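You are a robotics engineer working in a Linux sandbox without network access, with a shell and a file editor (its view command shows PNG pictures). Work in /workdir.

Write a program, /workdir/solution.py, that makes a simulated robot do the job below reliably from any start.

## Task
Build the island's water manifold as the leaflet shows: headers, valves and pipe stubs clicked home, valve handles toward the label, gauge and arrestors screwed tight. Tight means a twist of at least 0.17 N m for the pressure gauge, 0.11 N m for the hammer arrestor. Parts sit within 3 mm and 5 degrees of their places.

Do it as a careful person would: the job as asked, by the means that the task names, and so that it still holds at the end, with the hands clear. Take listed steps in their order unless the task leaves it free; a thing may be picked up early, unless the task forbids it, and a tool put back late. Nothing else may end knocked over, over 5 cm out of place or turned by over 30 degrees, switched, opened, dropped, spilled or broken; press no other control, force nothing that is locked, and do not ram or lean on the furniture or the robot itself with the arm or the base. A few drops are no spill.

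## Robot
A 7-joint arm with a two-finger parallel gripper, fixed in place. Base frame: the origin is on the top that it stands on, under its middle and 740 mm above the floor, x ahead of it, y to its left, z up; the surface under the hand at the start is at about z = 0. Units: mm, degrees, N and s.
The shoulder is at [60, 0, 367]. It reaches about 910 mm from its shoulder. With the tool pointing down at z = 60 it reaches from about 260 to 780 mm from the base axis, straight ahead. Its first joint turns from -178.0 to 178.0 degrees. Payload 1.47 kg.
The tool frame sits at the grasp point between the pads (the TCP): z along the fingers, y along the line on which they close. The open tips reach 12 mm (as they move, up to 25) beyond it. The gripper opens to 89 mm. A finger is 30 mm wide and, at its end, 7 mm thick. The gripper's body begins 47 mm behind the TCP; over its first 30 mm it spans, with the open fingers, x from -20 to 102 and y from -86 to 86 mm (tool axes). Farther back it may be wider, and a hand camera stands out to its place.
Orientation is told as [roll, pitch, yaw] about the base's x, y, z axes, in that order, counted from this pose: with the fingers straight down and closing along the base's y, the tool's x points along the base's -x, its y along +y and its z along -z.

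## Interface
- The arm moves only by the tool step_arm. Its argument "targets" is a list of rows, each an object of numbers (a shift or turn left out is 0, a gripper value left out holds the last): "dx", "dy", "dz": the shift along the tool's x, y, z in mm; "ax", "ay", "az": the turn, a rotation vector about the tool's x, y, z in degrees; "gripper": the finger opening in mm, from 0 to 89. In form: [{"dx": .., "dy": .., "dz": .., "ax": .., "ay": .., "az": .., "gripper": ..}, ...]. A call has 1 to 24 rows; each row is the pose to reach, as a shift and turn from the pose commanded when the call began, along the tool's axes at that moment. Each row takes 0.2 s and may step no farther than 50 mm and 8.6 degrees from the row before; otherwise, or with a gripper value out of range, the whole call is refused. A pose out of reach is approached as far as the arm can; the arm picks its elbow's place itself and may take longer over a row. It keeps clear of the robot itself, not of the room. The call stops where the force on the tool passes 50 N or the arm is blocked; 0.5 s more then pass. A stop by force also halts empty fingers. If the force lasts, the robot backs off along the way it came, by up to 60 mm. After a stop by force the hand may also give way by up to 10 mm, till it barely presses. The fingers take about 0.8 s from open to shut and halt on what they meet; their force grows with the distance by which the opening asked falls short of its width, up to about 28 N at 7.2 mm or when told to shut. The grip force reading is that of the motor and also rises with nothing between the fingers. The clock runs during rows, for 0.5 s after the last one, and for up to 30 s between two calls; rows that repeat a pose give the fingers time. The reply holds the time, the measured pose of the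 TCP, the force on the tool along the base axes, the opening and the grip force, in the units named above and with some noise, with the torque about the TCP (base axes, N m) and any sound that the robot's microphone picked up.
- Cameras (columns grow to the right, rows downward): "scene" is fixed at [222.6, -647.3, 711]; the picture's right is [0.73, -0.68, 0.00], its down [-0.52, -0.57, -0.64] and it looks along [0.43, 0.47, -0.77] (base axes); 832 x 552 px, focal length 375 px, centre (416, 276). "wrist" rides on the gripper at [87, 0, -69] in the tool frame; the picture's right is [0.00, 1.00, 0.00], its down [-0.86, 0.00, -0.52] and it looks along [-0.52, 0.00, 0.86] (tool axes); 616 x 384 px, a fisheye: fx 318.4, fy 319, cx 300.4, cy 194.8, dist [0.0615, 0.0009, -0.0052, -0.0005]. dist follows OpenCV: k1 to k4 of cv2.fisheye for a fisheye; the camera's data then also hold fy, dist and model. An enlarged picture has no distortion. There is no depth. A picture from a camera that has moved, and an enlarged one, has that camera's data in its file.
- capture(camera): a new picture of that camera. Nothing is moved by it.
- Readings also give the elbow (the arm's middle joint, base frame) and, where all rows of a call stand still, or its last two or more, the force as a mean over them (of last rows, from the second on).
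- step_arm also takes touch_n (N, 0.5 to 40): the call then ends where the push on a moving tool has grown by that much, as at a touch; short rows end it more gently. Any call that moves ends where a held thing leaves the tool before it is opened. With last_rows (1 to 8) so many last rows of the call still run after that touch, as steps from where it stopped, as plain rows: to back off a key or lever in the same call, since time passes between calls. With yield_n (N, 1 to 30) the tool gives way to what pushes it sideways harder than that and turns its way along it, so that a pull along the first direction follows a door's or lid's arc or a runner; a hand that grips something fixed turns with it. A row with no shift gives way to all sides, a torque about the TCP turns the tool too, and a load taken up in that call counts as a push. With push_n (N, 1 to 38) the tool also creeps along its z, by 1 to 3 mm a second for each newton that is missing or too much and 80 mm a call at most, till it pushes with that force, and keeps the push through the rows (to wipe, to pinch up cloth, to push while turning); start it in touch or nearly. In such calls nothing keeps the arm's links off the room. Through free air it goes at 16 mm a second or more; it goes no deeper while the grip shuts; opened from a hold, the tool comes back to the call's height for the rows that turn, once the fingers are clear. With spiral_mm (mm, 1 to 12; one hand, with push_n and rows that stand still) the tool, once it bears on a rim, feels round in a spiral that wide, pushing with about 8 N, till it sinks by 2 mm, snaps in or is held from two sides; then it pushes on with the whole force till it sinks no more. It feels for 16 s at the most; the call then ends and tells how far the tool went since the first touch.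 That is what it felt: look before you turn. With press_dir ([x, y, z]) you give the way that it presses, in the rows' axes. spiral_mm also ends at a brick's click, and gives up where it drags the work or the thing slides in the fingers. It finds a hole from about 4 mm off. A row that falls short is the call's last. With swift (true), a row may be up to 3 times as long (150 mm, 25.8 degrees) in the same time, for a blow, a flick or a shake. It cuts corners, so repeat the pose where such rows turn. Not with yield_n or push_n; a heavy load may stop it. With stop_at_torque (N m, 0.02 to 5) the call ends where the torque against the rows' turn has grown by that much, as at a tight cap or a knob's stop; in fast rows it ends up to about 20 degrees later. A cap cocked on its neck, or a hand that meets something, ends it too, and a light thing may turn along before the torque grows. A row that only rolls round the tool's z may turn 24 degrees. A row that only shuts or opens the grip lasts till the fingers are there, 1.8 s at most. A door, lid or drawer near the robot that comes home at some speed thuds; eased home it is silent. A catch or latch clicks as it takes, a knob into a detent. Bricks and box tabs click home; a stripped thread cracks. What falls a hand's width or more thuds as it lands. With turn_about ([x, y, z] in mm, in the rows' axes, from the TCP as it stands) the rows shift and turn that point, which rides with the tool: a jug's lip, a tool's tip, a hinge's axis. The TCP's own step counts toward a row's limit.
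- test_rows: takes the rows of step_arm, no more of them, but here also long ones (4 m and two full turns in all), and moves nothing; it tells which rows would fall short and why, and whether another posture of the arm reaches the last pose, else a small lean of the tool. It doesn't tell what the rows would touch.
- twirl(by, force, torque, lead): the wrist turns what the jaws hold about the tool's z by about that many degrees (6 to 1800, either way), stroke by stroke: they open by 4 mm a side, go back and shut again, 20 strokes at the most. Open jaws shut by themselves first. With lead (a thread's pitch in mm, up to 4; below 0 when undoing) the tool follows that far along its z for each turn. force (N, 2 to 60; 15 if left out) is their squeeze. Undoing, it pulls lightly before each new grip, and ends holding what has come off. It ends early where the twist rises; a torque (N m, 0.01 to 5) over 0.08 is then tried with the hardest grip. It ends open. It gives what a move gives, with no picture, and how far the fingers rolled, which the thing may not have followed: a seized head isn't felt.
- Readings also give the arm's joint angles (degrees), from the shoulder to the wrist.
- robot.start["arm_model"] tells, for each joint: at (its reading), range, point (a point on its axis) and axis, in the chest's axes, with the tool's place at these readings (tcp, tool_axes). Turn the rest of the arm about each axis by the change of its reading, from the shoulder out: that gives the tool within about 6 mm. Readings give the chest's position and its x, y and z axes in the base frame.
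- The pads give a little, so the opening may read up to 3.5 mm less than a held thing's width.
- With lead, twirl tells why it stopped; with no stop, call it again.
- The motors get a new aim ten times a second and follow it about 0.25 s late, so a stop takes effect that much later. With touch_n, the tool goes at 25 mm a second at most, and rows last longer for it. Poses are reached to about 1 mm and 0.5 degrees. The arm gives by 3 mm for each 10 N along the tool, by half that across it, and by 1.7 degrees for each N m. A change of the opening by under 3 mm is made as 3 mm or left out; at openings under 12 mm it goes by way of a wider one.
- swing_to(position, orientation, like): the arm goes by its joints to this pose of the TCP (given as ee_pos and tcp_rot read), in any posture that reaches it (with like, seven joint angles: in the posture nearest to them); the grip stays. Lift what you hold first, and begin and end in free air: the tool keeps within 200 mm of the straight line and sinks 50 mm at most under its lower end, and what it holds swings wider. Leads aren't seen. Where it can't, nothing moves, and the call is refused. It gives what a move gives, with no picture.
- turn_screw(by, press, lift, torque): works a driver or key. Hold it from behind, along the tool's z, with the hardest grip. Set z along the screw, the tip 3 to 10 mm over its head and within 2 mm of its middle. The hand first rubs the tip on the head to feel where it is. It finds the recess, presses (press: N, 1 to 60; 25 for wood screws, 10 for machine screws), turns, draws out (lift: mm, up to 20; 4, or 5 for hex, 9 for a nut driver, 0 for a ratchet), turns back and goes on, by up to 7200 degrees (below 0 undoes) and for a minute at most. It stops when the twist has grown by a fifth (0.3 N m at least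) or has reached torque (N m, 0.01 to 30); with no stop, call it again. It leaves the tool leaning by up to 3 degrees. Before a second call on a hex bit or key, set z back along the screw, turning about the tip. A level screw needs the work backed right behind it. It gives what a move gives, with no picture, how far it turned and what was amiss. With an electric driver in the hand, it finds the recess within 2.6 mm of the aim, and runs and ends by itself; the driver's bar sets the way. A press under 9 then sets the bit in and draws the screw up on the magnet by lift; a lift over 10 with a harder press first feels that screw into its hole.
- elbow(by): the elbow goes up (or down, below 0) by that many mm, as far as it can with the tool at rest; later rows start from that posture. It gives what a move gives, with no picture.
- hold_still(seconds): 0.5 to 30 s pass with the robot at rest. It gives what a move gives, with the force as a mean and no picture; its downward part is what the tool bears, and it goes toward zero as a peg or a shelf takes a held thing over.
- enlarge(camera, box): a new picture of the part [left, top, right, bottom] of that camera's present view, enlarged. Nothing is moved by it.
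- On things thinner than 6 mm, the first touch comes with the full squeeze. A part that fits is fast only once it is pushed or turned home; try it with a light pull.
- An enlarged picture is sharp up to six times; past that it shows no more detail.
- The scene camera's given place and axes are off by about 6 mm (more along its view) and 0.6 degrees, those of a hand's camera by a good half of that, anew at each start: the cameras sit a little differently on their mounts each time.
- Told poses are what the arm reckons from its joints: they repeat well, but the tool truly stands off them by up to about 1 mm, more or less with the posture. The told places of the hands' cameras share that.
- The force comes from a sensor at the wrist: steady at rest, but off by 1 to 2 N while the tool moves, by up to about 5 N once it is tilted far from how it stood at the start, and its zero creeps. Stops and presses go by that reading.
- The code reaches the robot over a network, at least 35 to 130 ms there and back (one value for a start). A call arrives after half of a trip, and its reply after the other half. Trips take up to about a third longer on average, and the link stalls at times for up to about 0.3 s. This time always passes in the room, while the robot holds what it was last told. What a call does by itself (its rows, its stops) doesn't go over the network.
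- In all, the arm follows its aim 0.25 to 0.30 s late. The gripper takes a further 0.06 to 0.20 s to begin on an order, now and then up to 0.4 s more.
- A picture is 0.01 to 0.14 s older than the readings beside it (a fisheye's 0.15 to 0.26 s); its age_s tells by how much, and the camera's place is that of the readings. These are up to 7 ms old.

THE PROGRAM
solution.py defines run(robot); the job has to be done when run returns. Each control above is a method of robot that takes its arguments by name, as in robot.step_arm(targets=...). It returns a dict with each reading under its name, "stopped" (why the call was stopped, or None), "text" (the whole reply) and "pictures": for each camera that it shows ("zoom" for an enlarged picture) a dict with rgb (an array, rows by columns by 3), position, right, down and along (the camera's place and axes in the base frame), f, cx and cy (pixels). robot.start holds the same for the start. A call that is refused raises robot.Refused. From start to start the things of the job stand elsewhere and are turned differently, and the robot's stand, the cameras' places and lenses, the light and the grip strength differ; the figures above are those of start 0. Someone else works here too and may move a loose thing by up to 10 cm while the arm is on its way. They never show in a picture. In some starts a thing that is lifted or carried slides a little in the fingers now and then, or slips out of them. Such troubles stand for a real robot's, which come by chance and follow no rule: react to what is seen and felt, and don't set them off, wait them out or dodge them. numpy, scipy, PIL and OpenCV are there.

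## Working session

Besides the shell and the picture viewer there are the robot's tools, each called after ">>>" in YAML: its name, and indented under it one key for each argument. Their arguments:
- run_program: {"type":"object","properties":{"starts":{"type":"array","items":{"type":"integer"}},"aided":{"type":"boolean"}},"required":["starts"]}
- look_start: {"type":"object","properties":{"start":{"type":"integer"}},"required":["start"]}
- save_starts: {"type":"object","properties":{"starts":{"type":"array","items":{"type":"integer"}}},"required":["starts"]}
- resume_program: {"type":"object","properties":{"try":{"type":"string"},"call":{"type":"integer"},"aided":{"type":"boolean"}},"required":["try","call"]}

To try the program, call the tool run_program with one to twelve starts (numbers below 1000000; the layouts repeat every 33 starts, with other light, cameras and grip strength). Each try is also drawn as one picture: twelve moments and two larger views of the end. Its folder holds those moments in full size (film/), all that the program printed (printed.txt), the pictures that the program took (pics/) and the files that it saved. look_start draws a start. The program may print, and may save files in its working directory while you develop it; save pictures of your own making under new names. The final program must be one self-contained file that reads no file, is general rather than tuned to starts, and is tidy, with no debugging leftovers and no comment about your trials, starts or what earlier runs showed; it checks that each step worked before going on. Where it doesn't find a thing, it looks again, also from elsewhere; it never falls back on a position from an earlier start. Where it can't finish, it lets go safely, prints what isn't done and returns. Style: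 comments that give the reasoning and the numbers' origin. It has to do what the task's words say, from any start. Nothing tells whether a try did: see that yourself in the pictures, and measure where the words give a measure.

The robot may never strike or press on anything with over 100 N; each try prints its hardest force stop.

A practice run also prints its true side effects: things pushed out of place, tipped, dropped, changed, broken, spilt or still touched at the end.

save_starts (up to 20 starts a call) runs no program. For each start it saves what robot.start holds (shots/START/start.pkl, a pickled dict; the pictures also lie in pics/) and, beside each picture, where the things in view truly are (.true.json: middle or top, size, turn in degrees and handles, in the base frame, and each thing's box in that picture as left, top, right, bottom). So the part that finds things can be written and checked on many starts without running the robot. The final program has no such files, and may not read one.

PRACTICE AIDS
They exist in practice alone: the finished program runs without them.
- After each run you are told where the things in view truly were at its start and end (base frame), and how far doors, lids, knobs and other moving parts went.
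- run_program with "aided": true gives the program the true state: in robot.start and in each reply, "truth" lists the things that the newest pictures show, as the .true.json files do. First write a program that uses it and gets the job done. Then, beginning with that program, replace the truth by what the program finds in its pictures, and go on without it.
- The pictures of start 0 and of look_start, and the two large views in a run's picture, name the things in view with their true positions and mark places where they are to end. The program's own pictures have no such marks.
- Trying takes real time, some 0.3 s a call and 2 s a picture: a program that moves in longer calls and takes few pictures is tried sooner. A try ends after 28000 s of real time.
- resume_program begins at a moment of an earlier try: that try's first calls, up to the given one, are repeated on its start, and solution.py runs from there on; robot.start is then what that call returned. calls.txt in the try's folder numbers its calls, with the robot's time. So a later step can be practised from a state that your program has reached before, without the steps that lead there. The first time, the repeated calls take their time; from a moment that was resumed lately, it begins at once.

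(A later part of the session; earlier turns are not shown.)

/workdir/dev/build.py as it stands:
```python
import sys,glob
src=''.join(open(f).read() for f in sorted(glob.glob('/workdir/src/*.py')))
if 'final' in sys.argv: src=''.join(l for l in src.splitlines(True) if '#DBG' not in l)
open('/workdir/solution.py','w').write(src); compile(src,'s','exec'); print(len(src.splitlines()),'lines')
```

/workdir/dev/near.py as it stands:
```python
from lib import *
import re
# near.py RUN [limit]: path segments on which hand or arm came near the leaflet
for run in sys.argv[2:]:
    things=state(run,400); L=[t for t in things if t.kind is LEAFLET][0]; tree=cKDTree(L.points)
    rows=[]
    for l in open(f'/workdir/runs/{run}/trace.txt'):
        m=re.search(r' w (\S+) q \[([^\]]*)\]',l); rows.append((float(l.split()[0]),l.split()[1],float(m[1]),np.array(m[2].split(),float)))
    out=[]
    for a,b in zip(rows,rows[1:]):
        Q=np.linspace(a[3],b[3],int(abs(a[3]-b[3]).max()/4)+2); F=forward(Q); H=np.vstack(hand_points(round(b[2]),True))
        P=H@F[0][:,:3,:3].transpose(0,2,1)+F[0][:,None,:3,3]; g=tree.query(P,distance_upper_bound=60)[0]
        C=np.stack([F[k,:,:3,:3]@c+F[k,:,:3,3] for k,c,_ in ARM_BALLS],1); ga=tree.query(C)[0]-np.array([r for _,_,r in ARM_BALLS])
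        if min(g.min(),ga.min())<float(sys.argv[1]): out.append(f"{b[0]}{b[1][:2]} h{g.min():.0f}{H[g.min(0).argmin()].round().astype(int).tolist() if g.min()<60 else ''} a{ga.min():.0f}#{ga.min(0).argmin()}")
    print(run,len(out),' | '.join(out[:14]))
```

```bash
cd /workdir && cat src/60_arm.py src/05_debug.py
```

```text
# ---------------------------------------------------------------------------------------------
# Driving the arm
# ---------------------------------------------------------------------------------------------

class Setback(Exception):
    """A step has not worked; the hand is to get clear, and the step is to be tried afresh."""


class NoWay(Setback):
    """No route has been found; nothing has moved."""


class Camera:
    """A camera, with what has been learnt of its true seat on its carrier and of its colour cast."""

    def __init__(self, robot, name, carrier):
        self.robot, self.name = robot, name
        self.mount, self.grey = np.eye(4), np.ones(3)
        self.lens = self.view(robot.start["pictures"][name], carrier, [])

    def view(self, picture, carrier, hiders):
        return View(picture, carrier, self.mount, self.grey, hiders)

    def look(self, carrier, hiders, point=None, radius=None):
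        """The whole picture, or an enlarged one of what lies within the radius of a point."""
        if point is None:
            return self.view(self.robot.capture(camera=self.name)["pictures"][self.name], carrier, hiders)
        # The camera rides on its carrier, so the first picture's lens serves for any pose.
        lens, point = self.lens, carry(self.lens.carrier @ inverse(self.mount) @ inverse(carrier), point)
        half = np.clip(lens.focal[0] * np.arctan(radius / np.linalg.norm(point - lens.eye)), 40, lens.size[1] / 2)
        middle = np.clip(lens.pixels(point), half, lens.size - half)
        reply = self.robot.enlarge(camera=self.name, box=np.r_[middle - half, middle + half].astype(int).tolist())
        _N[2] = reply.get("truth")  #DBG
        return self.view(reply["pictures"]["zoom"], carrier, hiders)


class Arm:
    """The robot's controls in terms of poses, with the latest readings."""

    def __init__(self, robot):
        self.robot, self.snaps = robot, 0
        self.read(robot.start)
        self.aim = self.tool  # the pose last commanded, from which rows count
        self.wrist = Camera(robot, "wrist", self.tool)
        self.scene = Camera(robot, "scene", pose(robot.start["pictures"]["scene"]["position"]))

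    def read(self, reply):
        turned = Rotation.from_euler("xyz", reply["tcp_rot"], degrees=True).as_matrix()
        self.tool = pose(reply["ee_pos"], turned) @ FINGERS_DOWN
        self.joints = np.array(reply["joint angles"], float)
        self.force = np.array(reply.get("mean force") or reply["force"], float)
        self.torque, self.width = np.array(reply["torque"], float), reply["width"]
        self.stopped = reply.get("stopped")
        self.snaps += "snap" in str(reply.get("heard"))

    def call(self, control, aim, **arguments):
        reply = getattr(self.robot, control)(**arguments)
        self.read(reply)
        trace(self, control, arguments, reply, aim)  #DBG
        # Each landing is off by some 0.4 mm of its own. Farther off, the reading is the better guide.
        self.aim = aim if self.miss(aim) < 1.3 and not self.stopped else self.tool

    def miss(self, T):
        """How far the tool is from T, in mm; a degree counts as 2 mm."""
        way = inverse(self.tool) @ T
        return max(np.linalg.norm(way[:3, 3]), 2 * np.linalg.norm(rotation_vector(way)))

    def rest(self):
        self.call("hold_still", self.aim, seconds=0.5)

    def grip(self, width):
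        self.call("step_arm", self.aim, targets=[{"gripper": float(np.clip(width, 0, 89))}])

    def step(self, ways, **options):
        """Runs rows, each given as a pose in the frame of the commanded one."""
        rows = [dict(zip(("dx", "dy", "dz", "ax", "ay", "az"), np.r_[way[:3, 3], rotation_vector(way)].tolist()))
                for way in ways]
        self.call("step_arm", self.aim @ ways[-1], targets=rows, **options)

    def move(self, T, step=30, **options):
        """Goes straight to T in rows of this length; ends early where the robot stops the call."""
        while True:
            way, before = inverse(self.aim) @ T, self.tool
            count = int(max(np.linalg.norm(way[:3, 3]) / step, np.linalg.norm(rotation_vector(way)) / 6)) + 1
            self.step([blend(np.eye(4), way, (i + 1) / count) for i in range(min(count, 24))], **options)
            if count <= 24 or self.stopped or self.miss(before) < 2:
                return

    def shift(self, by, step=30, **options):
        self.move(shifted(self.aim, by), step, **options)

    def settle(self, T):
        """Goes to a pose in free air near things, feeling its way."""
        for _ in range(3):
            self.move(T, 5, touch_n=6)
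            if self.miss(T) < 1.3:
                return
        if self.miss(T) > 3:
            raise Setback("the hand was held up on its way")

    def roll(self, angle, step, sink=0.0, **options):
        """Turns the tool about its own axis, in rows of this many degrees."""
        count = int(abs(angle) / step) + 1
        self.step([pose(Z * sink * (i + 1) / count) @ turn(Z, angle * (i + 1) / count) for i in range(count)], **options)

    @property
    def down(self):
        return (self.aim[:3, :3].T @ -Z).tolist()

    def load(self, change, bend):
        """Changes the force on a tool that is in touch, and offsets the bending by this much push.

        The arm gives by 0.3 mm/N along the tool and half that across it. A push down also bends
        it away from the shoulder, by a measured 0.12 mm/N.
        """
        axes, outward = self.tool[:3, :3], unit((self.tool[:3, 3] - SHOULDER) * (1, 1, 0))
        self.shift(-axes @ ((0.15, 0.15, 0.3) * (axes.T @ change)) - 0.12 * bend * outward, 1.5)

    def bear_down(self, unloaded, limit, lowest):
        """Pushes straight down ever harder, till a snap, this force or this height of the tool.

        The tool gives way to what pushes it aside, so it follows a chamfer into its hole. Returns
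        the height at which it first met resistance.
        """
        snaps, held, bent, met = self.snaps, 0, 0, lowest
        for _ in range(18):
            push = self.force - unloaded
            note("  push", push, "over lowest", self.tool[2, 3] - lowest, self.tool[:2, 3], to="fits.txt")  #DBG
            held += push[2] > limit - 4
            met = max(met, self.tool[2, 3]) if push[2] > 4 else met
            if self.snaps > snaps or held > 2 or self.tool[2, 3] < lowest:
                break
            more = min(8, limit - push[2])
            expected = push[2] + more * (push[2] > 2)
            self.load(np.r_[-0.8 * push[:2], more], expected - bent)
            bent = expected
            if self.stopped:
                break
        return met

    def rock(self, radius):
        """Takes a tool that bears down once round a small circle, as one wiggles a tight fitting."""
        circle = [radius * min(1, k / 2, (22 - k) / 2) * heading(20 * k) for k in range(1, 23)]
        self.step([pose(self.aim[:3, :3].T @ shift) for shift in circle])

    def caught(self):
        """Whether what the fingers hold is kept from going sideways, as it is in a hole, but not on a rim.

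        In free air the tool goes the whole 6 mm from side to side. In a seat it goes 3 mm at most,
        or it meets 4 N and more.
        """
        middle, across, ends = shifted(self.aim, Z), unit(self.tool[:3, 1] * (1, 1, 0)), []
        for side in (1, -1):
            self.move(shifted(middle, 3 * side * across), 1, touch_n=8)
            ends.append(np.array([self.tool[:3, 3], self.force]) @ across)
        self.move(middle, 1)
        way, change = ends[0] - ends[1]
        note("  side", way, change)  #DBG
        return way < 4 or change < -2.5

    def ease_off(self, unloaded):
        for _ in range(2):
            if np.linalg.norm(self.force - unloaded) > 5:
                self.load(unloaded - self.force, unloaded[2] - self.force[2])

    def raise_elbow(self):
        """Rows let the elbow drift aside; with it up, the arm is in the postures that are planned with."""
        if abs(self.joints[2]) > 60:
            self.call("elbow", self.aim, by=300)

    def hop(self, joints, halvings=3):
        """With a load, swing_to refuses a path that tilts the tool much; half of it tilts less."""
        T = forward(joints)[0, 0]
        angles = Rotation.from_matrix((T @ FINGERS_DOWN)[:3, :3]).as_euler("xyz", degrees=True)
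        try:
            self.call("swing_to", T, position=T[:3, 3].tolist(), orientation=angles.tolist(), like=joints.tolist())
        except self.robot.Refused as refusal:
            note("   refused", self.joints, joints, str(refusal)[:20])  #DBG
            if halvings and np.abs(joints - self.joints).max() > 8 and allowed((self.joints + joints)[None] / 2)[0]:
                self.hop((self.joints + joints) / 2, halvings - 1)
                self.hop(joints, halvings - 1)
            else:
                self.move(T)
        if "left the tool" in str(self.stopped):
            raise Setback("the part slipped out of the fingers")
        if self.miss(T) > 25:
            raise Setback("the arm did not get where it was sent")

    def follow(self, route, holding):
        """Goes through these postures in hops that are short enough to keep to the planned path."""
        width = self.width
        for end in route:
            start = self.joints
            count = int(np.abs(end - start).max() / (35 if holding else 50)) + 1
            for joints in np.linspace(start, end, count + 1)[1:]:
                if np.abs(joints - self.joints).max() > 1.5 and joints[1] > -34:
                    self.hop(joints)
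                if holding and self.width < width - 6:
                    raise Setback("the part slipped out of the fingers")

    def look(self, point=None, radius=None):
        """A view from the wrist."""
        self.rest()  # the fisheye's picture is up to 0.26 s old
        hiders = [(finger_shapes(round(self.width)) + HAND_BODY[:1], self.tool), (STAND, np.eye(4))]
        view = self.wrist.look(self.tool, hiders, point, radius); view.state = ("wrist", self.tool, round(self.width), self.joints); return view  #DBG
        return self.wrist.look(self.tool, hiders, point, radius)

    def look_from_afar(self, point, radius):
        """A view from the fixed camera, in which the arm may be in the way."""
        _, forearm, wrist = forward(self.joints)[:, 0]
        hiders = [(finger_shapes(round(self.width)) + HAND_BODY, self.tool), (FOREARM_SHAPE, forearm),
                  (WRIST_SHAPE, wrist), (STAND, np.eye(4))]
        view = self.scene.look(self.scene.lens.carrier, hiders, point, radius); view.state = ("scene", self.tool, round(self.width), self.joints); return view  #DBG
        return self.scene.look(self.scene.lens.carrier, hiders, point, radius)
import numpy as np, pickle, time, traceback, os, resource  #DBG
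_LOG = {}  #DBG
np.set_printoptions(precision=1, suppress=True, linewidth=200)  #DBG
def note(*a, to="log.txt"):  #DBG
    if to not in _LOG: _LOG[to] = open(to, "w")  #DBG
    print(*[f"{x:.2f}" if isinstance(x, float) else str(x) for x in a], file=_LOG[to], flush=True)  #DBG
_N = [0, None, None, None]  #DBG
def trace(arm, control, k, r, aim):  #DBG
    o = {a: b for a, b in k.items() if a not in ("targets", "position", "orientation", "like", "seconds", "press_dir")}  #DBG
    x = {a: str(b)[:90] for a, b in r.items() if b and (a in ("stopped", "heard") or a.startswith("out of"))}  #DBG
    note(r["t"], control, len(k.get("targets", "")) or "", o or "", arm.tool[:3, 3], "e", (arm.tool - aim)[:3, 3], "F", arm.force, "M", (arm.torque * 100).round(), "w", arm.width, "q", arm.joints.round().astype(int), x or "", to="trace.txt")  #DBG
    if x: note("   !", r["t"], control, o or "", x)  #DBG
    _N[0] = r["t"]  #DBG
def off(A, B):  #DBG
    return f"d={B[:3, 3] - A[:3, 3]} r={rotation_vector(B @ inverse(A))}"  #DBG
def record(tag, arm, views, kind, T, others, fitted, met):  #DBG
    number = lambda solids: next(i for i, k in enumerate(KINDS) if k.solids is solids)  #DBG
    pickle.dump(dict(tag=tag, t=_N[0], cams={c.name: (c.mount, c.grey) for c in (arm.wrist, arm.scene)}, kind=KINDS.index(kind), T=T, fitted=fitted, met=met, others=[(number(s), P) for s, P in others], width=arm.width, truth=_N[2], drift=_N[3], tool=arm.tool,  #DBG
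                     views=[(np.array(v.picture["position"]), np.array(v.picture["along"]), v.picture["f"], int(v.picture["rgb"][::16, ::16].sum()), v.carrier, v.state) for v in views]), open("fits.pkl", "ab"))  #DBG
def guarded(f):  #DBG
    def g(robot):  #DBG
        try: (resumed if os.path.exists("/workdir/RESUME") else f)(robot)  #DBG
        except Exception: note(traceback.format_exc()); print("CRASH", traceback.format_exc()[-300:])  #DBG
        note("END t", _N[0], "cpu", time.process_time(), "MB", resource.getrusage(0).ru_maxrss // 1024)  #DBG
    return g  #DBG
def resumed(robot):  #DBG
    path, script = open("/workdir/RESUME").read().split("\n", 1)  #DBG
    class Again:  #DBG
        start = dict(robot.hold_still(seconds=0.5), pictures={c: robot.capture(camera=c)["pictures"][c] for c in ("wrist", "scene")})  #DBG
        def __getattr__(self, name): return getattr(robot, name)  #DBG
    d, job = pickle.load(open(path, "rb")), Job(Again())  #DBG
    for c in (job.arm.wrist, job.arm.scene): c.mount, c.grey = d["cams"][c.name]  #DBG
    for i, T, built, clicked in d["things"]: job.things.append(Thing(KINDS[i], T, built)); job.things[-1].clicked = clicked  #DBG
    job.traces, steps = d["traces"], leaflet_steps(job.things[0])  #DBG
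    seats = [s for qs in steps for q in qs for s in q]  #DBG
    for s, (part, done) in zip(seats, d["seats"]): s.part, s.done = part and job.things[part], done  #DBG
    exec(script, dict(globals(), job=job, steps=steps, seats=seats, arm=job.arm))  #DBG
```

```bash
cd /workdir && cat src/70_bench.py
```

```text
# ---------------------------------------------------------------------------------------------
# Keeping track of the things on the bench, and moving them
# ---------------------------------------------------------------------------------------------

CONFIRMED = 0.5  # the share of its outline that has to show where a thing is thought to be
OVER_ALL = 300  # the leaflet, the tallest thing, is 265 mm high
# Six looks from 520 mm cover the bench; in the board's frame.
SURVEY = [(-400, -110), (-400, 230), (0, 230), (400, 230), (400, -110), (0, 0)]


class Bench:
    """What is known of the bench, and the handling of its parts."""

    def __init__(self, robot):
        self.arm = Arm(robot)
        self.things = []
        self.held, self.hold = None, None  # the part in the fingers, and its pose in the tool's frame
        self.traces = []  # the places at which things were lost from sight
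        self.phantoms = []  # and those things
        self.scene_usable = True

    @property
    def board(self):
        return self.things[0].pose

    def others(self, thing):
        return [other for other in self.things if other is not thing]

    def space(self, without=None):
        """The obstacles. Till the leaflet has been found, the arm stays above its height."""
        seen = any(thing.kind is LEAFLET for thing in self.things)
        return Space(self.others(without or self.held), 0 if seen else OVER_ALL)

    def missing(self, kind):
        return kind.count - sum(thing.kind is kind for thing in self.things)

    def travel(self, joints, opening=89):
        """Swings to a posture. Empty fingers go no wider than the opening for which there is room there."""
        arm = self.arm
        opening = max(20, min(opening, arm.width))
        if not self.held and abs(arm.width - opening) > 3:
            arm.grip(opening)
        load = carry(self.hold, self.held.kind.points[::4]) if self.held else np.zeros((0, 3))
        route = self.space().route(arm.joints, joints, arm.width, load)
        if route is None:
            raise NoWay("no clear way for the arm")
        arm.follow(route, self.held is not None)

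    def go_and_look(self, point, distance, radius=None, **wishes):
        """A view of a point from above; of all round it, unless a radius is given."""
        arm, space = self.arm, self.space()
        for further in (0, 70, 150):
            for joints in itertools.islice(space.lookouts(point, distance + further, arm.joints, **wishes), 2):
                with contextlib.suppress(NoWay):
                    self.travel(joints)
                    if arm.width < 85:
                        arm.grip(89)
                    return arm.look(point, radius) if radius else arm.look()
        raise Setback("no place to look from")

    # ----- finding things -----

    def survey(self, height):
        """Finds the board, calibrates the camera on it, and finds all the rest, looking from this height."""
        arm, views, self.things = self.arm, [], []
        arm.shift(Z * max(0, OVER_ALL + 60 - arm.tool[2, 3]))
        arm.raise_elbow()
        # A glimpse of the board's corner can pass for the whole, the wrong way round, with a merit of 1.2.
        for bearing, least in ((0, 1.35), (-35, 1.35), (35, LIKELY)):
            views.append(self.go_and_look(heading(bearing) * 340, height, roll=bearing - 90))
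            views = self.balanced(arm.wrist, views)
            self.things = locate(views, BOARD, [], 1, least)
            if self.things:
                break
        else:
            raise Setback("the board is nowhere to be seen")
        # With the hand this high, the fixed camera has a free view of the board.
        afar = [arm.look_from_afar(carry(self.board, X * x), radius) for x, radius in ((0, 380), (-100, 150), (100, 150))]
        views = self.balanced(arm.wrist, views + list(self.views_of_bench(SURVEY[:-1], height)))
        self.adjust_wrist_camera(views)
        for view in views:
            view.strike_out(self.things)
        self.add_missing(views)
        if self.missing(LEAFLET):
            raise Setback("the leaflet, which the arm has to keep clear of, is nowhere to be seen")
        # Only close views from several sides tell the camera's place from its turn.
        along, close = azimuth(self.board[:3, 0]), []
        for side, roll in ((0, 90), (90, 0), (180, 270), (90, 180)):
            with contextlib.suppress(Setback):  # any of them can be done without
                close.append(self.go_and_look(self.board[:3, 3], 260, 200, bearing=along + side, roll=along + roll))
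        self.adjust_wrist_camera(views + close)
        self.review(views + close, self.things)
        self.adjust_scene_camera(self.balanced(arm.scene, afar))
        self.restock(KINDS)
        note("board", self.board[:3, 3], azimuth(self.board[:3, 0]), "grey", (arm.wrist.grey * 100).round(), (arm.scene.grey * 100).round())  #DBG
        pickle.dump([(KINDS.index(t.kind), t.pose) for t in self.things], open("things.pkl", "wb"))  #DBG

    def views_of_bench(self, places, height=520):
        places = [carry(self.board, (*place, -BOARD_TOP)) for place in places]
        if np.linalg.norm(places[-1] - self.arm.tool[:3, 3]) < np.linalg.norm(places[0] - self.arm.tool[:3, 3]):
            places.reverse()
        for place in places:
            with contextlib.suppress(Setback):  # the other looks overlap this one
                yield self.go_and_look(place, height, roll=azimuth(place - SHOULDER) - 90)

    @staticmethod
    def balanced(camera, views):
        """The same views with the colour cast that they show taken out."""
        camera.grey = bench_grey([view.picture["rgb"] for view in views[:1 if camera.name == "scene" else None]])
        out = [camera.view(view.picture, view.carrier, view.hiders) for view in views]  #DBG
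        for a, b in zip(out, views): a.state = b.state  #DBG
        return out  #DBG
        return [camera.view(view.picture, view.carrier, view.hiders) for view in views]

    def adjust_wrist_camera(self, views):
        """Its seat is off by some 3.5 mm and 0.35 degrees; the bench is level and near z = 0."""
        board = self.things[0]
        level = frame((*board.place[:2], BOARD_TOP), Z, board.pose[:3, 0])
        board.pose, self.arm.wrist.mount, met = calibrate(
            views, level, [thing.body for thing in self.others(board)], (3.5, 0.35), (10, 10, 0.3, 3))
        note("calibrated", met, self.arm.wrist.mount[:3, 3], rotation_vector(self.arm.wrist.mount) * 10, board.place)  #DBG
        board.built = True
        if met < CONFIRMED:
            raise Setback("the board does not show clearly")

    def adjust_scene_camera(self, views):
        """Its seat is off by some 6 mm and 0.6 degrees; the board's place is known by now."""
        others = [thing.body for thing in self.things[1:]]
        # From afar that is as much as a clip's width, and the board's edges pass for each other;
        # so its patches of colour are matched first.
        shifts = [views[0].pose[:3, :2] @ shift for shift in itertools.product(range(-40, 41, 4), repeat=2)]
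        shift = max(shifts, key=lambda shift: likeness(views, BOARD, shifted(self.board, -shift))[0])
        _, self.arm.scene.mount, met = calibrate(views, self.board, others, (8, 0.6), [0.01] * 4, shift)
        note("scene", met, self.arm.scene.mount[:3, 3], rotation_vector(self.arm.scene.mount) * 10)  #DBG
        record("scene", self.arm, views, BOARD, self.board, others, self.board, met)  #DBG
        self.scene_usable = met > 0.7  # a sound fit has 0.8 and more, one on the wrong edges under 0.6

    def add_missing(self, views, least=LIKELY):
        for kind in KINDS:
            if self.missing(kind):
                found = locate(views, kind, self.things, self.missing(kind), least, self.phantoms)
                note("found", kind, len(found), "of", self.missing(kind), *[t.place.round() for t in found])  #DBG
                self.things += found

    def level(self, thing):
        """The height of what lies under a loose thing: the board or the bench."""
        return BOARD_TOP if (np.abs(carry(inverse(self.board), thing.place)[:2]) < (180, 108)).all() else 0

    def confirm(self, views, thing):
        """Refines a loose thing's pose. False if it should show in the views but doesn't, None if hidden."""
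        others = neighbours(self.others(thing), thing.kind, thing.pose)
        shares = [in_view(view, thing, others) for view in views]
        ranked = sorted(zip(shares, views), key=lambda entry: np.linalg.norm(entry[1].eye - thing.place) / (entry[0] + 0.01))
        useful = [view for share, view in ranked if share > 0.35][:3]
        if not useful:
            return None
        T, met = refit(useful, thing, others, self.level(thing))
        note("  confirm", thing.kind, thing.place, met, max(shares), off(thing.pose, T), to="fits.txt")  #DBG
        record("confirm", self.arm, useful, thing.kind, thing.pose, others, T, met)  #DBG
        # The gauge's dark case hardly shows on a dark bench. Where a thing is gone, 0.2 shows at most.
        if met >= (0.35 if thing.kind is GAUGE else CONFIRMED):
            thing.pose = T
            return True
        return False if max(shares) > 0.6 else None

    def forget(self, thing):
        note("lost sight of", thing.kind, thing.place)  #DBG
        self.things.remove(thing)
        self.phantoms.append(thing)
        self.traces.append(thing.place * (1, 1, 0))

    def review(self, views, things):
        """Brings these things up to date, and forgets those that are no longer where they were."""
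        for thing in [thing for thing in things if not thing.built]:
            if self.confirm(views, thing) is False and thing.kind is not LEAFLET:
                self.forget(thing)

    def restock(self, kinds):
        """Looks for things of these kinds that are missing: where they were lost, then all over."""
        def looks():
            while self.traces:
                place = self.traces.pop()
                yield self.go_and_look(place, 380)
                yield self.go_and_look(place, 300, bearing=azimuth(place - SHOULDER) + 100)
            yield from self.views_of_bench(SURVEY)

        views, more = [], looks()
        while any(self.missing(kind) for kind in kinds):
            view = next(more, None)
            if view is None:
                # What is left may lie in shadow: take a poorer match, to be checked from close by.
                self.add_missing(views, 0.9)
                break
            self.review([view], [thing for thing in self.things if np.linalg.norm(thing.place - view.eye) < 560])
            view.strike_out(self.things)
            views.append(view)
            self.add_missing(views[-2:])
        self.traces.clear()

    def inspect(self, thing):
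        """Looks over a part and its surroundings. Returns the view."""
        view = self.go_and_look(thing.place, 180 + thing.kind.radius)
        self.review([view], [other for other in self.things
                             if np.linalg.norm(other.place - thing.place) < 140 + other.kind.radius + thing.kind.radius])
        if self.traces:
            raise Setback("something is no longer where it was")
        return view

    # ----- taking and setting down -----

    def pick(self, thing, grasp, stance, overview):
        """Takes a part and lifts it clear."""
        arm, planned = self.arm, thing.pose
        # The camera looks through between the fingers.
        roomy = stance.opening < 50 and self.space(thing).hand_cost(stance.above, 50, 0 * Z) == 0
        self.travel(stance.joints, 50 if roomy else stance.opening)
        view = arm.look(thing.place, thing.kind.radius + 25)
        if self.confirm([view], thing) is False:
            self.forget(thing)
            raise Setback(f"the {thing.kind} is no longer where it was")
        alone = thing.pose
        if np.linalg.norm(alone[:3, 3] - planned[:3, 3]) < 3:
            self.confirm([view, overview], thing)
        note("  pick", thing.kind, thing.place, "alone", off(planned, alone), "both", off(planned, thing.pose))  #DBG
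        # The plan moves with the part over the bench, but keeps its height and its slant.
        lengthwise = 2 if abs(planned[2, 2]) < 0.9 else 0
        yaw = 0 if thing.kind.round and lengthwise == 0 else (
            azimuth(thing.pose[:3, lengthwise]) - azimuth(planned[:3, lengthwise]) + 180) % 360 - 180
        shift = (thing.place - planned[:3, 3]) * (1, 1, 0)
        if np.linalg.norm(shift) > 5 or abs(yaw) > 6:
            raise Setback(f"the {thing.kind} has shifted")
        thing.pose = pose(shift) @ turn(Z, yaw, planned[:3, 3]) @ planned
        T = thing.pose @ grasp.pose
        exit_shifts = self.space(thing).way_out(thing, T, grasp.width)
        if exit_shifts is None:
            raise Setback(f"the {thing.kind} is stuck under the robot's plate")
        arm.grip(stance.opening)
        arm.settle(shifted(T, stance.way * 32))
        arm.move(T, 2.5, touch_n=5)
        if arm.miss(T) > 3:
            raise Setback(f"the fingers met something on their way to the {thing.kind}")
        aim = carry(inverse(arm.tool), T[:3, 3])
        arm.grip(0)
        note("  gripped", arm.width, "of", grasp.width, "aim", aim, "F", arm.force, "tilt", angle_between(T[:3, 2], -Z), "open", stance.opening)  #DBG
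        if not grasp.width - 4 < arm.width < grasp.width + 2:
            arm.grip(stance.opening)
            raise Setback(f"the fingers did not close on the {thing.kind}")
        # Closing has drawn the part into the middle between the fingers.
        self.held, self.hold = thing, pose(aim * (1, 0, 1)) @ inverse(grasp.pose)
        for shift in exit_shifts:
            arm.move(shifted(T, shift), 4, touch_n=15)
        arm.move(shifted(T, sum(exit_shifts[-1:]) + Z * 30), 5, touch_n=20)
        if arm.stopped and arm.width > 9:
            arm.move(T, 3, touch_n=5)
            self.let_go(stance)
            raise Setback(f"the {thing.kind} does not come free")
        self.still_held()
        arm.move(shifted(T, sum(exit_shifts[-1:]) * (1 - Z) + stance.way * LIFT), 20)

    def still_held(self):
        if self.arm.width < 9:
            raise Setback("the part slipped out of the fingers")

    def sight(self, base, point):
        """How far a fixed thing lies off its supposed place near this point, as the hand now sees it.

        The arm's reckoning is off by up to 1 mm, and differently in each posture.
        """
        self.held.pose = self.arm.tool @ self.hold
        view = self.arm.look(point, np.clip(0.6 * base.kind.radius, 45, 200))
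        others = neighbours(self.others(base), base.kind, base.pose)
        fitted, met = fit([view], base.kind.solids, base.pose, [(X, None, 1.2), (Y, None, 1.2), (Z, None, 0.3)], 4, others)
        note("  sight", base.kind, met, off(base.pose, fitted))  #DBG
        record("sight", self.arm, [view], base.kind, base.pose, others, fitted, met)  #DBG
        return (fitted - base.pose)[:3, 3] * (met > CONFIRMED)

    def check_hold(self, drift, over_board):
        """Measures how the part sits in the fingers, in which it may have slid or tipped."""
        self.still_held()
        arm, kind = self.arm, self.held.kind
        middle = carry(arm.tool, self.hold[:3, 3])
        views = [arm.look(middle, min(kind.radius + 12, 110))]
        _N[1] = _N[2]  #DBG
        if self.scene_usable and over_board:  # it was calibrated there, and is 5 mm off elsewhere
            views.append(arm.look_from_afar(middle, kind.radius + 20))
            views[1].pose = shifted(views[1].pose, drift)
        _N[2] = (_N[1] or []) + (_N[2] or []); _N[3] = drift  #DBG
        T = arm.tool @ self.hold
        others = neighbours(self.others(self.held), kind, T)
        fitted = refit_held(views, kind, T, arm.width, others)
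        record("hold", arm, views, kind, T, others, fitted, 0)  #DBG
        if fitted is None:
            raise Setback(f"the {kind} can't be made out in the fingers")
        self.hold = inverse(arm.tool) @ fitted

    def bring(self, goals, height, base):
        """Carries the held part to this height over the best goal, which lies on the base, if any.

        Returns that goal, the stance, and the pose of the tool that takes the part there.
        """
        width, drift = self.arm.width, np.zeros(3)
        for looked in (False, True):
            self.still_held()
            put = self.space().put(Grasp(inverse(self.hold), round(width), 0), goals, self.arm.joints)
            if put is None:
                raise Setback(f"the {self.held.kind} can't be put there as it is held")
            _, goal, stance = put
            if self.arm.miss(stance.above) > 60 + LIFT * looked:
                self.travel(stance.joints)
                looked = False
            if not looked:
                self.arm.settle(shifted(stance.tool, Z * height))
                if base:
                    drift = self.sight(base, goal[:3, 3] - Z * (30 + 20 * (base.kind.name == "valve")))
                self.check_hold(drift, base is not None)
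            # The goal stays unless the part has slid so far that another is better.
            goals = [(cost - 2 * (T is goal), T) for cost, T in goals]
        return goal, stance, shifted(goal, drift) @ inverse(self.hold)

    def let_go(self, stance):
        """Opens the fingers and draws the hand back."""
        self.held.pose = self.arm.tool @ self.hold
        self.held = None
        self.arm.grip(stance.opening)
        self.arm.shift(stance.way * 20, 4, touch_n=12)
        self.arm.shift(stance.way * (LIFT - 20), 15, touch_n=12)

    def set_down(self, goals):
        """Sets the held part down on the bench, gently, at one of these goals."""
        thing = self.held
        # If it has slid in the grip, the fingers may reach the bench first; it then drops the last bit.
        goals = [(cost + drop / 2, shifted(T, Z * drop)) for cost, T in goals for drop in (0, 3, 9)]
        goal, stance, T = self.bring(goals, 35, None)
        self.arm.settle(shifted(T, Z * 20))
        self.arm.move(shifted(T, -Z * 1.5), 2, touch_n=4)
        note("  set down", thing.kind, goal[:3, 3], "short by", self.arm.tool[2, 3] - T[2, 3], self.arm.force)  #DBG
        self.let_go(stance)
        thing.pose = at_rest(thing.kind, thing.pose, 0)

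    def recover(self):
        """After a setback: frees the hand of what it holds, and gets it clear."""
        arm = self.arm
        if self.held and arm.width < 9:
            self.held.pose = arm.tool @ self.hold
            self.forget(self.held)
            self.held = None
        if self.held:
            try:
                arm.shift(Z * 40, 5, touch_n=15)
                space = self.space()
                self.set_down([(0, T) for spot in space.free_spots(arm.tool[:3, 3]) for T in space.perches(self.held.kind, spot)])
            except Setback as setback:
                note("  recover:", setback)  #DBG
                if arm.width > 9:
                    arm.shift(-Z * arm.tool[2, 3], 3, touch_n=4)
                    arm.grip(arm.width + 10)
                self.held.pose = arm.tool @ self.hold
                self.forget(self.held)
                self.held = None
        if arm.tool[2, 3] < 200:
            arm.shift(unit(Z - arm.tool[:3, 1] * arm.tool[2, 1]) * min(LIFT, 200 - arm.tool[2, 3]), 6, touch_n=15)
```

```bash
cd /workdir && python3 dev/build.py && python3 -m py_compile solution.py; ls runs | tail -5
```

```text
2682 lines
040_start63
040_start64
040_start65
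040_start66
041_start66
```

>>> run_program:
  starts: [85,93,68,69,70,71]

```text
start 85: the program ran to its end; ended at 2175 s after 1232 calls; force stops 0; side effects: none; picture: runs/042_start85/film.png
truly, at the start (base frame, mm): cold header middle [266.0, 120.0, 31.0], turned 1.0 degrees; hot header middle [239.0, 204.0, 31.0], turned 1.0 degrees; hammer arrestor middle [403.0, 179.0, 12.0], turned 56.0 degrees; hammer arrestor middle [369.0, 320.0, 12.0], turned 93.0 degrees; pressure gauge middle [166.0, 293.0, 26.0], turned -40.0 degrees; blue valve middle [151.0, -468.0, 13.0], turned 79.0 degrees; blue valve middle [277.0, -640.0, 13.0], turned -16.0 degrees; blue valve middle [-16.0, -449.0, 13.0], turned 10.0 degrees; red valve middle [285.0, -365.0, 13.0], turned -132.0 degrees; red valve middle [372.0, -456.0, 13.0], turned 83.0 degrees; blue pipe stub middle [216.0, -567.0, 48.0], turned -88.0 degrees; blue pipe stub middle [316.0, -563.0, 48.0], turned -88.0 degrees; blue pipe stub middle [416.0, -560.0, 48.0], turned -88.0 degrees; red pipe stub middle [266.0, -565.0, 48.0], turned -88.0 degrees; red pipe stub middle [366.0, -562.0, 48.0], turned -88.0 degrees; pipe holder middle [316.0, -563.0, 15.0], turned -88.0 degrees
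truly, at the end (base frame, mm): cold header middle [215.0, -154.0, 52.0], turned -90.0 degrees; hot header middle [315.0, -190.0, 52.0], turned -90.0 degrees; hammer arrestor middle [215.0, -107.0, 109.0], turned 10.0 degrees; hammer arrestor middle [315.0, -107.0, 109.0], turned 150.0 degrees; pressure gauge middle [215.0, -37.0, 86.0], turned -103.0 degrees; blue valve middle [207.0, -165.0, 93.0], turned -89.0 degrees; blue valve middle [207.0, -285.0, 93.0], turned -90.0 degrees; blue valve middle [207.0, -225.0, 93.0], turned -91.0 degrees; red valve middle [307.0, -225.0, 93.0], turned -90.0 degrees; red valve middle [307.0, -285.0, 93.0], turned -90.0 degrees; blue pipe stub middle [215.0, -166.0, 143.0], turned 69.0 degrees; blue pipe stub middle [215.0, -285.0, 143.0], turned 31.0 degrees; blue pipe stub middle [215.0, -225.0, 143.0], turned 116.0 degrees; red pipe stub middle [315.0, -226.0, 143.0], turned 42.0 degrees; red pipe stub middle [315.0, -285.0, 143.0], turned 50.0 degrees; manifold leaflet middle [508.0, -161.0, 133.0], turned -95.0 degrees
The manifold is built.

start 93: the program ran to its end; ended at 2123 s after 1292 calls; force stops 0; side effects: none; picture: runs/042_start93/film.png
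truly, at the start (base frame, mm): cold header middle [359.0, 89.0, 31.0], turned 0.0 degrees; hot header middle [211.0, 170.0, 31.0], turned -7.0 degrees; hammer arrestor middle [344.0, 51.0, 12.0], turned 67.0 degrees; hammer arrestor middle [187.0, 352.0, 13.0], turned 88.0 degrees; pressure gauge middle [338.0, 340.0, 26.0], turned -36.0 degrees; blue valve middle [495.0, -480.0, 13.0], turned 160.0 degrees; blue valve middle [284.0, -644.0, 13.0], turned 149.0 degrees; blue valve middle [387.0, -142.0, 13.0], turned 14.0 degrees; red valve middle [345.0, -361.0, 13.0], turned -87.0 degrees; red valve middle [74.0, -297.0, 13.0], turned -5.0 degrees; blue pipe stub middle [173.0, -506.0, 48.0], turned -86.0 degrees; blue pipe stub middle [273.0, -499.0, 48.0], turned -86.0 degrees; blue pipe stub middle [373.0, -492.0, 48.0], turned -86.0 degrees; red pipe stub middle [223.0, -502.0, 48.0], turned -86.0 degrees; red pipe stub middle [323.0, -496.0, 48.0], turned -86.0 degrees; manifold leaflet middle [576.0, -189.0, 133.0], turned -92.0 degrees
truly, at the end (base frame, mm): cold header middle [215.0, -154.0, 52.0], turned -90.0 degrees; hot header middle [315.0, -190.0, 52.0], turned -90.0 degrees; hammer arrestor middle [315.0, -107.0, 109.0], turned -112.0 degrees; hammer arrestor middle [215.0, -107.0, 109.0], turned -146.0 degrees; pressure gauge middle [215.0, -37.0, 86.0], turned -86.0 degrees; blue valve middle [207.0, -165.0, 93.0], turned -90.0 degrees; blue valve middle [207.0, -225.0, 93.0], turned -89.0 degrees; blue valve middle [207.0, -285.0, 93.0], turned -91.0 degrees; red valve middle [307.0, -225.0, 93.0], turned -88.0 degrees; red valve middle [307.0, -285.0, 93.0], turned -89.0 degrees; blue pipe stub middle [215.0, -166.0, 143.0], turned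 -147.0 degrees; blue pipe stub middle [215.0, -285.0, 143.0], turned 117.0 degrees; blue pipe stub middle [215.0, -225.0, 143.0], turned 20.0 degrees; red pipe stub middle [315.0, -286.0, 143.0], turned 111.0 degrees; red pipe stub middle [315.0, -225.0, 143.0], turned 163.0 degrees; manifold leaflet middle [576.0, -189.0, 133.0], turned -92.0 degrees
The manifold is built.

start 68: the program ran to its end; ended at 1931 s after 1191 calls; force stops 1, the hardest at 50 N; side effects: none; picture: runs/042_start68/film.png
truly, at the start (base frame, mm): cold header middle [258.0, 241.0, 31.0], turned 0.0 degrees; hot header middle [201.0, 374.0, 31.0], turned 14.0 degrees; hammer arrestor middle [404.0, 282.0, 13.0], turned -141.0 degrees; hammer arrestor middle [469.0, 514.0, 13.0], turned -95.0 degrees; pressure gauge middle [250.0, 549.0, 26.0], turned 127.0 degrees; blue valve middle [417.0, -168.0, 13.0], turned 42.0 degrees; blue valve middle [55.0, -231.0, 13.0], turned -93.0 degrees; blue valve middle [250.0, -210.0, 13.0], turned -168.0 degrees; red valve middle [94.0, -323.0, 13.0], turned 120.0 degrees; red valve middle [423.0, -53.0, 13.0], turned 1.0 degrees; blue pipe stub middle [244.0, -367.0, 48.0], turned -95.0 degrees; blue pipe stub middle [343.0, -376.0, 48.0], turned -95.0 degrees; blue pipe stub middle [443.0, -385.0, 48.0], turned -95.0 degrees; red pipe stub middle [294.0, -371.0, 48.0], turned -95.0 degrees; red pipe stub middle [393.0, -381.0, 48.0], turned -95.0 degrees; pipe holder middle [343.0, -376.0, 15.0], turned -95.0 degrees
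truly, at the end (base frame, mm): cold header middle [215.0, 46.0, 52.0], turned -90.0 degrees; hot header middle [315.0, 10.0, 52.0], turned -90.0 degrees; hammer arrestor middle [215.0, 93.0, 109.0], turned -15.0 degrees; hammer arrestor middle [315.0, 93.0, 109.0], turned 61.0 degrees; pressure gauge middle [215.0, 163.0, 86.0], turned -145.0 degrees; blue valve middle [207.0, -85.0, 93.0], turned -87.0 degrees; blue valve middle [207.0, 35.0, 93.0], turned -90.0 degrees; blue valve middle [207.0, -25.0, 93.0], turned -91.0 degrees; red valve middle [307.0, -25.0, 93.0], turned -90.0 degrees; red valve middle [307.0, -85.0, 93.0], turned -89.0 degrees; blue pipe stub middle [215.0, -85.0, 143.0], turned -6.0 degrees; blue pipe stub middle [215.0, -25.0, 143.0], turned 33.0 degrees; blue pipe stub middle [215.0, 35.0, 143.0], turned -116.0 degrees; red pipe stub middle [315.0, -25.0, 143.0], turned -109.0 degrees; red pipe stub middle [315.0, -85.0, 143.0], turned 18.0 degrees; manifold leaflet middle [576.0, 22.0, 133.0], turned -90.0 degrees
The manifold is built.

start 69: the program ran to its end; ended at 2226 s after 1374 calls; force stops 1, the hardest at 50 N; side effects: none; picture: runs/042_start69/film.png
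truly, at the start (base frame, mm): cold header middle [292.0, 40.0, 31.0], turned -5.0 degrees; hot header middle [294.0, 130.0, 31.0], turned 7.0 degrees; hammer arrestor middle [451.0, 80.0, 12.0], turned -178.0 degrees; hammer arrestor middle [153.0, 270.0, 13.0], turned 146.0 degrees; pressure gauge middle [411.0, 277.0, 26.0], turned -62.0 degrees; blue valve middle [85.0, -573.0, 13.0], turned -40.0 degrees; blue valve middle [103.0, -473.0, 13.0], turned 141.0 degrees; blue valve middle [407.0, -719.0, 13.0], turned -94.0 degrees; red valve middle [493.0, -538.0, 13.0], turned 18.0 degrees; red valve middle [336.0, -460.0, 13.0], turned -152.0 degrees; blue pipe stub middle [220.0, -625.0, 48.0], turned -90.0 degrees; blue pipe stub middle [320.0, -625.0, 48.0], turned -90.0 degrees; blue pipe stub middle [420.0, -625.0, 48.0], turned -90.0 degrees; red pipe stub middle [270.0, -625.0, 48.0], turned -90.0 degrees; red pipe stub middle [370.0, -625.0, 48.0], turned -90.0 degrees; manifold leaflet middle [529.0, -237.0, 133.0], turned -96.0 degrees
truly, at the end (base frame, mm): cold header middle [215.0, -204.0, 52.0], turned -90.0 degrees; hot header middle [315.0, -240.0, 52.0], turned -90.0 degrees; hammer arrestor middle [215.0, -157.0, 109.0], turned -55.0 degrees; hammer arrestor middle [315.0, -157.0, 109.0], turned -54.0 degrees; pressure gauge middle [215.0, -87.0, 86.0], turned -70.0 degrees; blue valve middle [207.0, -275.0, 93.0], turned -90.0 degrees; blue valve middle [207.0, -215.0, 93.0], turned -91.0 degrees; blue valve middle [207.0, -335.0, 93.0], turned -89.0 degrees; red valve middle [307.0, -335.0, 93.0], turned -90.0 degrees; red valve middle [307.0, -275.0, 93.0], turned -89.0 degrees; blue pipe stub middle [214.0, -215.0, 143.0], turned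 178.0 degrees; blue pipe stub middle [214.0, -275.0, 143.0], turned 43.0 degrees; blue pipe stub middle [214.0, -335.0, 143.0], turned -97.0 degrees; red pipe stub middle [315.0, -276.0, 143.0], turned 47.0 degrees; red pipe stub middle [315.0, -335.0, 143.0], turned 140.0 degrees; manifold leaflet middle [529.0, -237.0, 133.0], turned -96.0 degrees
truly, parts that move: battery charger battery release key turns from 0 (shut) to 12 (open) degrees: -0 at the start, -0 to -0 on the way, -0 at the end
The manifold is built.

start 70: the program ran to its end; ended at 2681 s after 1551 calls; force stops 0; side effects: none; picture: runs/042_start70/film.png
truly, at the start (base frame, mm): cold header middle [389.0, 77.0, 31.0], turned -1.0 degrees; hot header middle [222.0, 165.0, 31.0], turned 5.0 degrees; hammer arrestor middle [264.0, 342.0, 13.0], turned -61.0 degrees; hammer arrestor middle [487.0, 171.0, 13.0], turned -98.0 degrees; pressure gauge middle [331.0, 328.0, 26.0], turned 63.0 degrees; blue valve middle [391.0, -506.0, 13.0], turned -82.0 degrees; blue valve middle [333.0, -376.0, 13.0], turned -149.0 degrees; blue valve middle [616.0, -479.0, 13.0], turned 151.0 degrees; red valve middle [422.0, -323.0, 13.0], turned -75.0 degrees; red valve middle [526.0, -565.0, 13.0], turned 101.0 degrees; blue pipe stub middle [114.0, -624.0, 48.0], turned -78.0 degrees; blue pipe stub middle [212.0, -604.0, 48.0], turned -78.0 degrees; blue pipe stub middle [310.0, -584.0, 48.0], turned -78.0 degrees; red pipe stub middle [163.0, -614.0, 48.0], turned -78.0 degrees; red pipe stub middle [261.0, -594.0, 48.0], turned -78.0 degrees; pipe holder middle [212.0, -604.0, 15.0], turned -78.0 degrees
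truly, at the end (base frame, mm): cold header middle [215.0, -154.0, 52.0], turned -90.0 degrees; hot header middle [315.0, -190.0, 52.0], turned -90.0 degrees; hammer arrestor middle [215.0, -107.0, 109.0], turned -63.0 degrees; hammer arrestor middle [315.0, -107.0, 109.0], turned -41.0 degrees; pressure gauge middle [215.0, -37.0, 86.0], turned 65.0 degrees; blue valve middle [207.0, -285.0, 93.0], turned -91.0 degrees; blue valve middle [207.0, -165.0, 93.0], turned -90.0 degrees; blue valve middle [207.0, -225.0, 93.0], turned -91.0 degrees; red valve middle [307.0, -285.0, 93.0], turned -90.0 degrees; red valve middle [307.0, -225.0, 93.0], turned -90.0 degrees; blue pipe stub middle [215.0, -165.0, 143.0], turned -169.0 degrees; blue pipe stub middle [215.0, -225.0, 143.0], turned -180.0 degrees; blue pipe stub middle [215.0, -286.0, 143.0], turned 98.0 degrees; red pipe stub middle [315.0, -225.0, 143.0], turned 180.0 degrees; red pipe stub middle [315.0, -285.0, 143.0], turned -96.0 degrees; manifold leaflet middle [578.0, -173.0, 133.0], turned -91.0 degrees
truly, parts that move: battery charger battery release key turns from 0 (shut) to 12 (open) degrees: -0 at the start, -0 to -0 on the way, -0 at the end
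The manifold is built.

start 71: the program ran to its end; ended at 1927 s after 1223 calls; force stops 0; side effects: none; picture: runs/042_start71/film.png
truly, at the start (base frame, mm): cold header middle [372.0, 212.0, 31.0], turned 2.0 degrees; hot header middle [232.0, 285.0, 31.0], turned 2.0 degrees; hammer arrestor middle [468.0, 389.0, 13.0], turned -144.0 degrees; hammer arrestor middle [242.0, 144.0, 12.0], turned 80.0 degrees; pressure gauge middle [196.0, 452.0, 26.0], turned -16.0 degrees; blue valve middle [100.0, -476.0, 13.0], turned -53.0 degrees; blue valve middle [116.0, -285.0, 13.0], turned -100.0 degrees; blue valve middle [409.0, 48.0, 13.0], turned -127.0 degrees; red valve middle [261.0, -554.0, 13.0], turned 26.0 degrees; red valve middle [400.0, -80.0, 13.0], turned -71.0 degrees; blue pipe stub middle [313.0, -423.0, 48.0], turned -56.0 degrees; blue pipe stub middle [396.0, -367.0, 48.0], turned -56.0 degrees; blue pipe stub middle [479.0, -310.0, 48.0], turned -56.0 degrees; red pipe stub middle [355.0, -395.0, 48.0], turned -56.0 degrees; red pipe stub middle [437.0, -338.0, 48.0], turned -56.0 degrees; pipe holder middle [396.0, -367.0, 15.0], turned -56.0 degrees
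truly, at the end (base frame, mm): cold header middle [215.0, -54.0, 52.0], turned -90.0 degrees; hot header middle [315.0, -90.0, 52.0], turned -90.0 degrees; hammer arrestor middle [215.0, -7.0, 109.0], turned -7.0 degrees; hammer arrestor middle [315.0, -7.0, 109.0], turned 48.0 degrees; pressure gauge middle [215.0, 63.0, 86.0], turned 8.0 degrees; blue valve middle [207.0, -185.0, 93.0], turned -89.0 degrees; blue valve middle [207.0, -65.0, 93.0], turned -89.0 degrees; blue valve middle [207.0, -125.0, 93.0], turned -90.0 degrees; red valve middle [307.0, -185.0, 93.0], turned -89.0 degrees; red valve middle [307.0, -125.0, 93.0], turned -88.0 degrees; blue pipe stub middle [215.0, -185.0, 143.0], turned -129.0 degrees; blue pipe stub middle [215.0, -125.0, 143.0], turned 16.0 degrees; blue pipe stub middle [215.0, -64.0, 143.0], turned -17.0 degrees; red pipe stub middle [315.0, -125.0, 143.0], turned -103.0 degrees; red pipe stub middle [315.0, -185.0, 143.0], turned 90.0 degrees; manifold leaflet middle [578.0, -43.0, 133.0], turned -90.0 degrees
truly, parts that move: battery charger battery release key turns from 0 (shut) to 12 (open) degrees: -0 at the start, -0 to -0 on the way, -0 at the end
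The manifold is built.
```

```bash
cd /workdir; dev/sb 042 2>&1 | cut -c1-170 | head -80
```

```text
== 042_start68 END t 1931.00 cpu 382.19 MB 533
== 042_start69 END t 2225.90 cpu 471.78 MB 516
SETBACK red valve the part slipped out of the fingers t 1459.60
lost sight of red valve [ 499.7 -536.8   43.5]
SETBACK red valve the fingers did not close on the red valve t 1491.30
lost sight of red valve [ 514.9 -547.6   13.2]
SETBACK red valve something is no longer where it was t 1501.70
== 042_start70 END t 2680.40 cpu 652.25 MB 502
SETBACK red header the part slipped out of the fingers t 139.70
lost sight of red header [408.7 -32.8 174.9]
SETBACK gauge the part slipped out of the fingers t 492.10
lost sight of gauge [366.4 184.1 117.3]
SETBACK arrestor the fingers did not close on the arrestor t 572.00
lost sight of arrestor [262.8 341.3  12.4]
SETBACK arrestor something is no longer where it was t 966.40
SETBACK blue valve the part slipped out of the fingers t 1262.50
lost sight of blue valve [ 310.5 -470.2  107.7]
lost sight of blue valve [ 330.4 -407.8   13.9]
SETBACK blue valve something is no longer where it was t 1299.30
lost sight of blue valve [ 334.3 -410.5   13.3]
SETBACK blue valve something is no longer where it was t 1589.60
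lost sight of blue valve [ 332.3 -407.6   13.3]
SETBACK blue valve something is no longer where it was t 1600.40
== 042_start71 END t 1926.80 cpu 391.81 MB 550
SETBACK red valve the fingers did not close on the red valve t 801.60
lost sight of red valve [ 269.5 -550.9   13.2]
SETBACK red valve something is no longer where it was t 1264.10
== 042_start85 END t 2174.70 cpu 574.27 MB 525
== 042_start93 END t 2123.00 cpu 400.00 MB 517
```

```bash
cd /workdir && for r in runs/042_*; do echo $r; grep -h "  side" $r/log.txt | awk '{printf "%s/%s ", $2,$3}'; echo; grep -h "  lean" $r/log.txt | sed 's/  lean //' | tr '\n' ' '; echo; done; export OMP_NUM_THREADS=1 OPENBLAS_NUM_THREADS=1; dev/py dev/near.py 15 $(ls runs | grep ^042) 2>&1 | tail -20
```

```text
runs/042_start68
0.00/-1.62 0.14/-1.55 0.36/-6.57 1.59/-5.83 1.31/-5.09 2.26/-4.09 2.06/-5.62 
[ 0.2 -1.1  0. ] [ 0.3 -1.1  0. ] [ 0.4 -0.5  0. ] [-0.8 -1.7  0. ] [ 0.  -1.2  0. ] [-0.3 -1.3  0. ] [-0.2 -1.   0. ] [ 0.2 -0.5  0. ] [-0.6 -1.3  0. ] [-0.6 -1.9  0. ] 
runs/042_start69
0.14/-7.32 0.27/-7.45 -0.08/-6.18 0.91/-2.94 1.25/-4.13 0.87/-4.42 0.88/-3.67 
[-1.2 -1.3  0. ] [-0.1 -0.9  0. ] [-0. -1.  0.] [-0.3 -2.2  0. ] [-0.6  0.   0. ] [-0.6 -0.5  0. ] [-0.6 -0.9  0. ] [-0.2 -0.9  0. ] [ 0.  -0.9  0. ] [-0.5  0.4  0. ] 
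runs/042_start70
-0.15/-7.44 0.79/-8.22 1.49/-6.25 1.93/-5.97 
[-0.2 -0.4  0. ] [ 0.  -1.3  0. ] [ 0. -2.  0.] [-0.3 -1.6  0. ] [-0.1 -0.6  0. ] [-0.6 -0.5  0. ] [-1.3 -0.3  0. ] [ 0.5 -0.5  0. ] [-1.1 -1.6  0. ] [ 0.1 -0.4  0. ] 
runs/042_start71
0.00/-1.75 -0.10/-6.16 0.29/-6.74 1.41/-4.98 1.02/-5.98 1.17/-4.78 2.56/-5.97 
[0.1 0.7 0. ] [ 1.  -0.8  0. ] [-0.2 -0.7  0. ] [-0.8 -0.8  0. ] [-0.3  0.   0. ] [0.3 0.1 0. ] [ 0.7 -0.2  0. ] [-0.1 -0.8  0. ] [ 0.1 -0.5  0. ] [ 0.  -0.4  0. ] 
runs/042_start85
0.09/-1.15 0.11/-8.07 0.31/-6.15 1.10/-4.38 
[-0.8 -0.9  0. ] [-0.8 -0.8  0. ] [-0.7 -0.9  0. ] [-0.9  0.3  0. ] [-0.7  0.3  0. ] [-0.2 -0.7  0. ] [ 0.2 -0.8  0. ] [-0.4 -0.8  0. ] [-0.8 -0.7  0. ] [-0.8  0.6  0. ] 
runs/042_start93
1.32/-6.69 0.14/-5.96 1.20/-2.75 1.43/-6.82 0.66/-4.07 2.98/-4.10 
[-1.  -0.6  0. ] [-0.4 -0.3  0. ] [ 0.2 -1.3  0. ] [ 0.2 -1.7  0. ] [ 0.  -0.3  0. ] [-0.9 -0.5  0. ] [-0.1  0.2  0. ] [ 0.5 -0.6  0. ] [-0.2 -1.5  0. ] [ 0.1 -0.8  0. ] 
042_start68 0 
042_start69 4 1453.3st h14[-56, -30, -78] a73#6 | 1456.5st h14[-56, -30, -78] a64#6 | 1459.6st h12[-56, -30, -78] a64#6 | 1463.0st h12[-56, -30, -78] a71#6
042_start70 0 
042_start71 3 843.2st h12[-56, -30, -78] a45#5 | 844.4st h12[-56, -30, -78] a45#5 | 846.2st h12[-56, -30, -78] a45#5
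042_start85 0 
042_start93 0 
```

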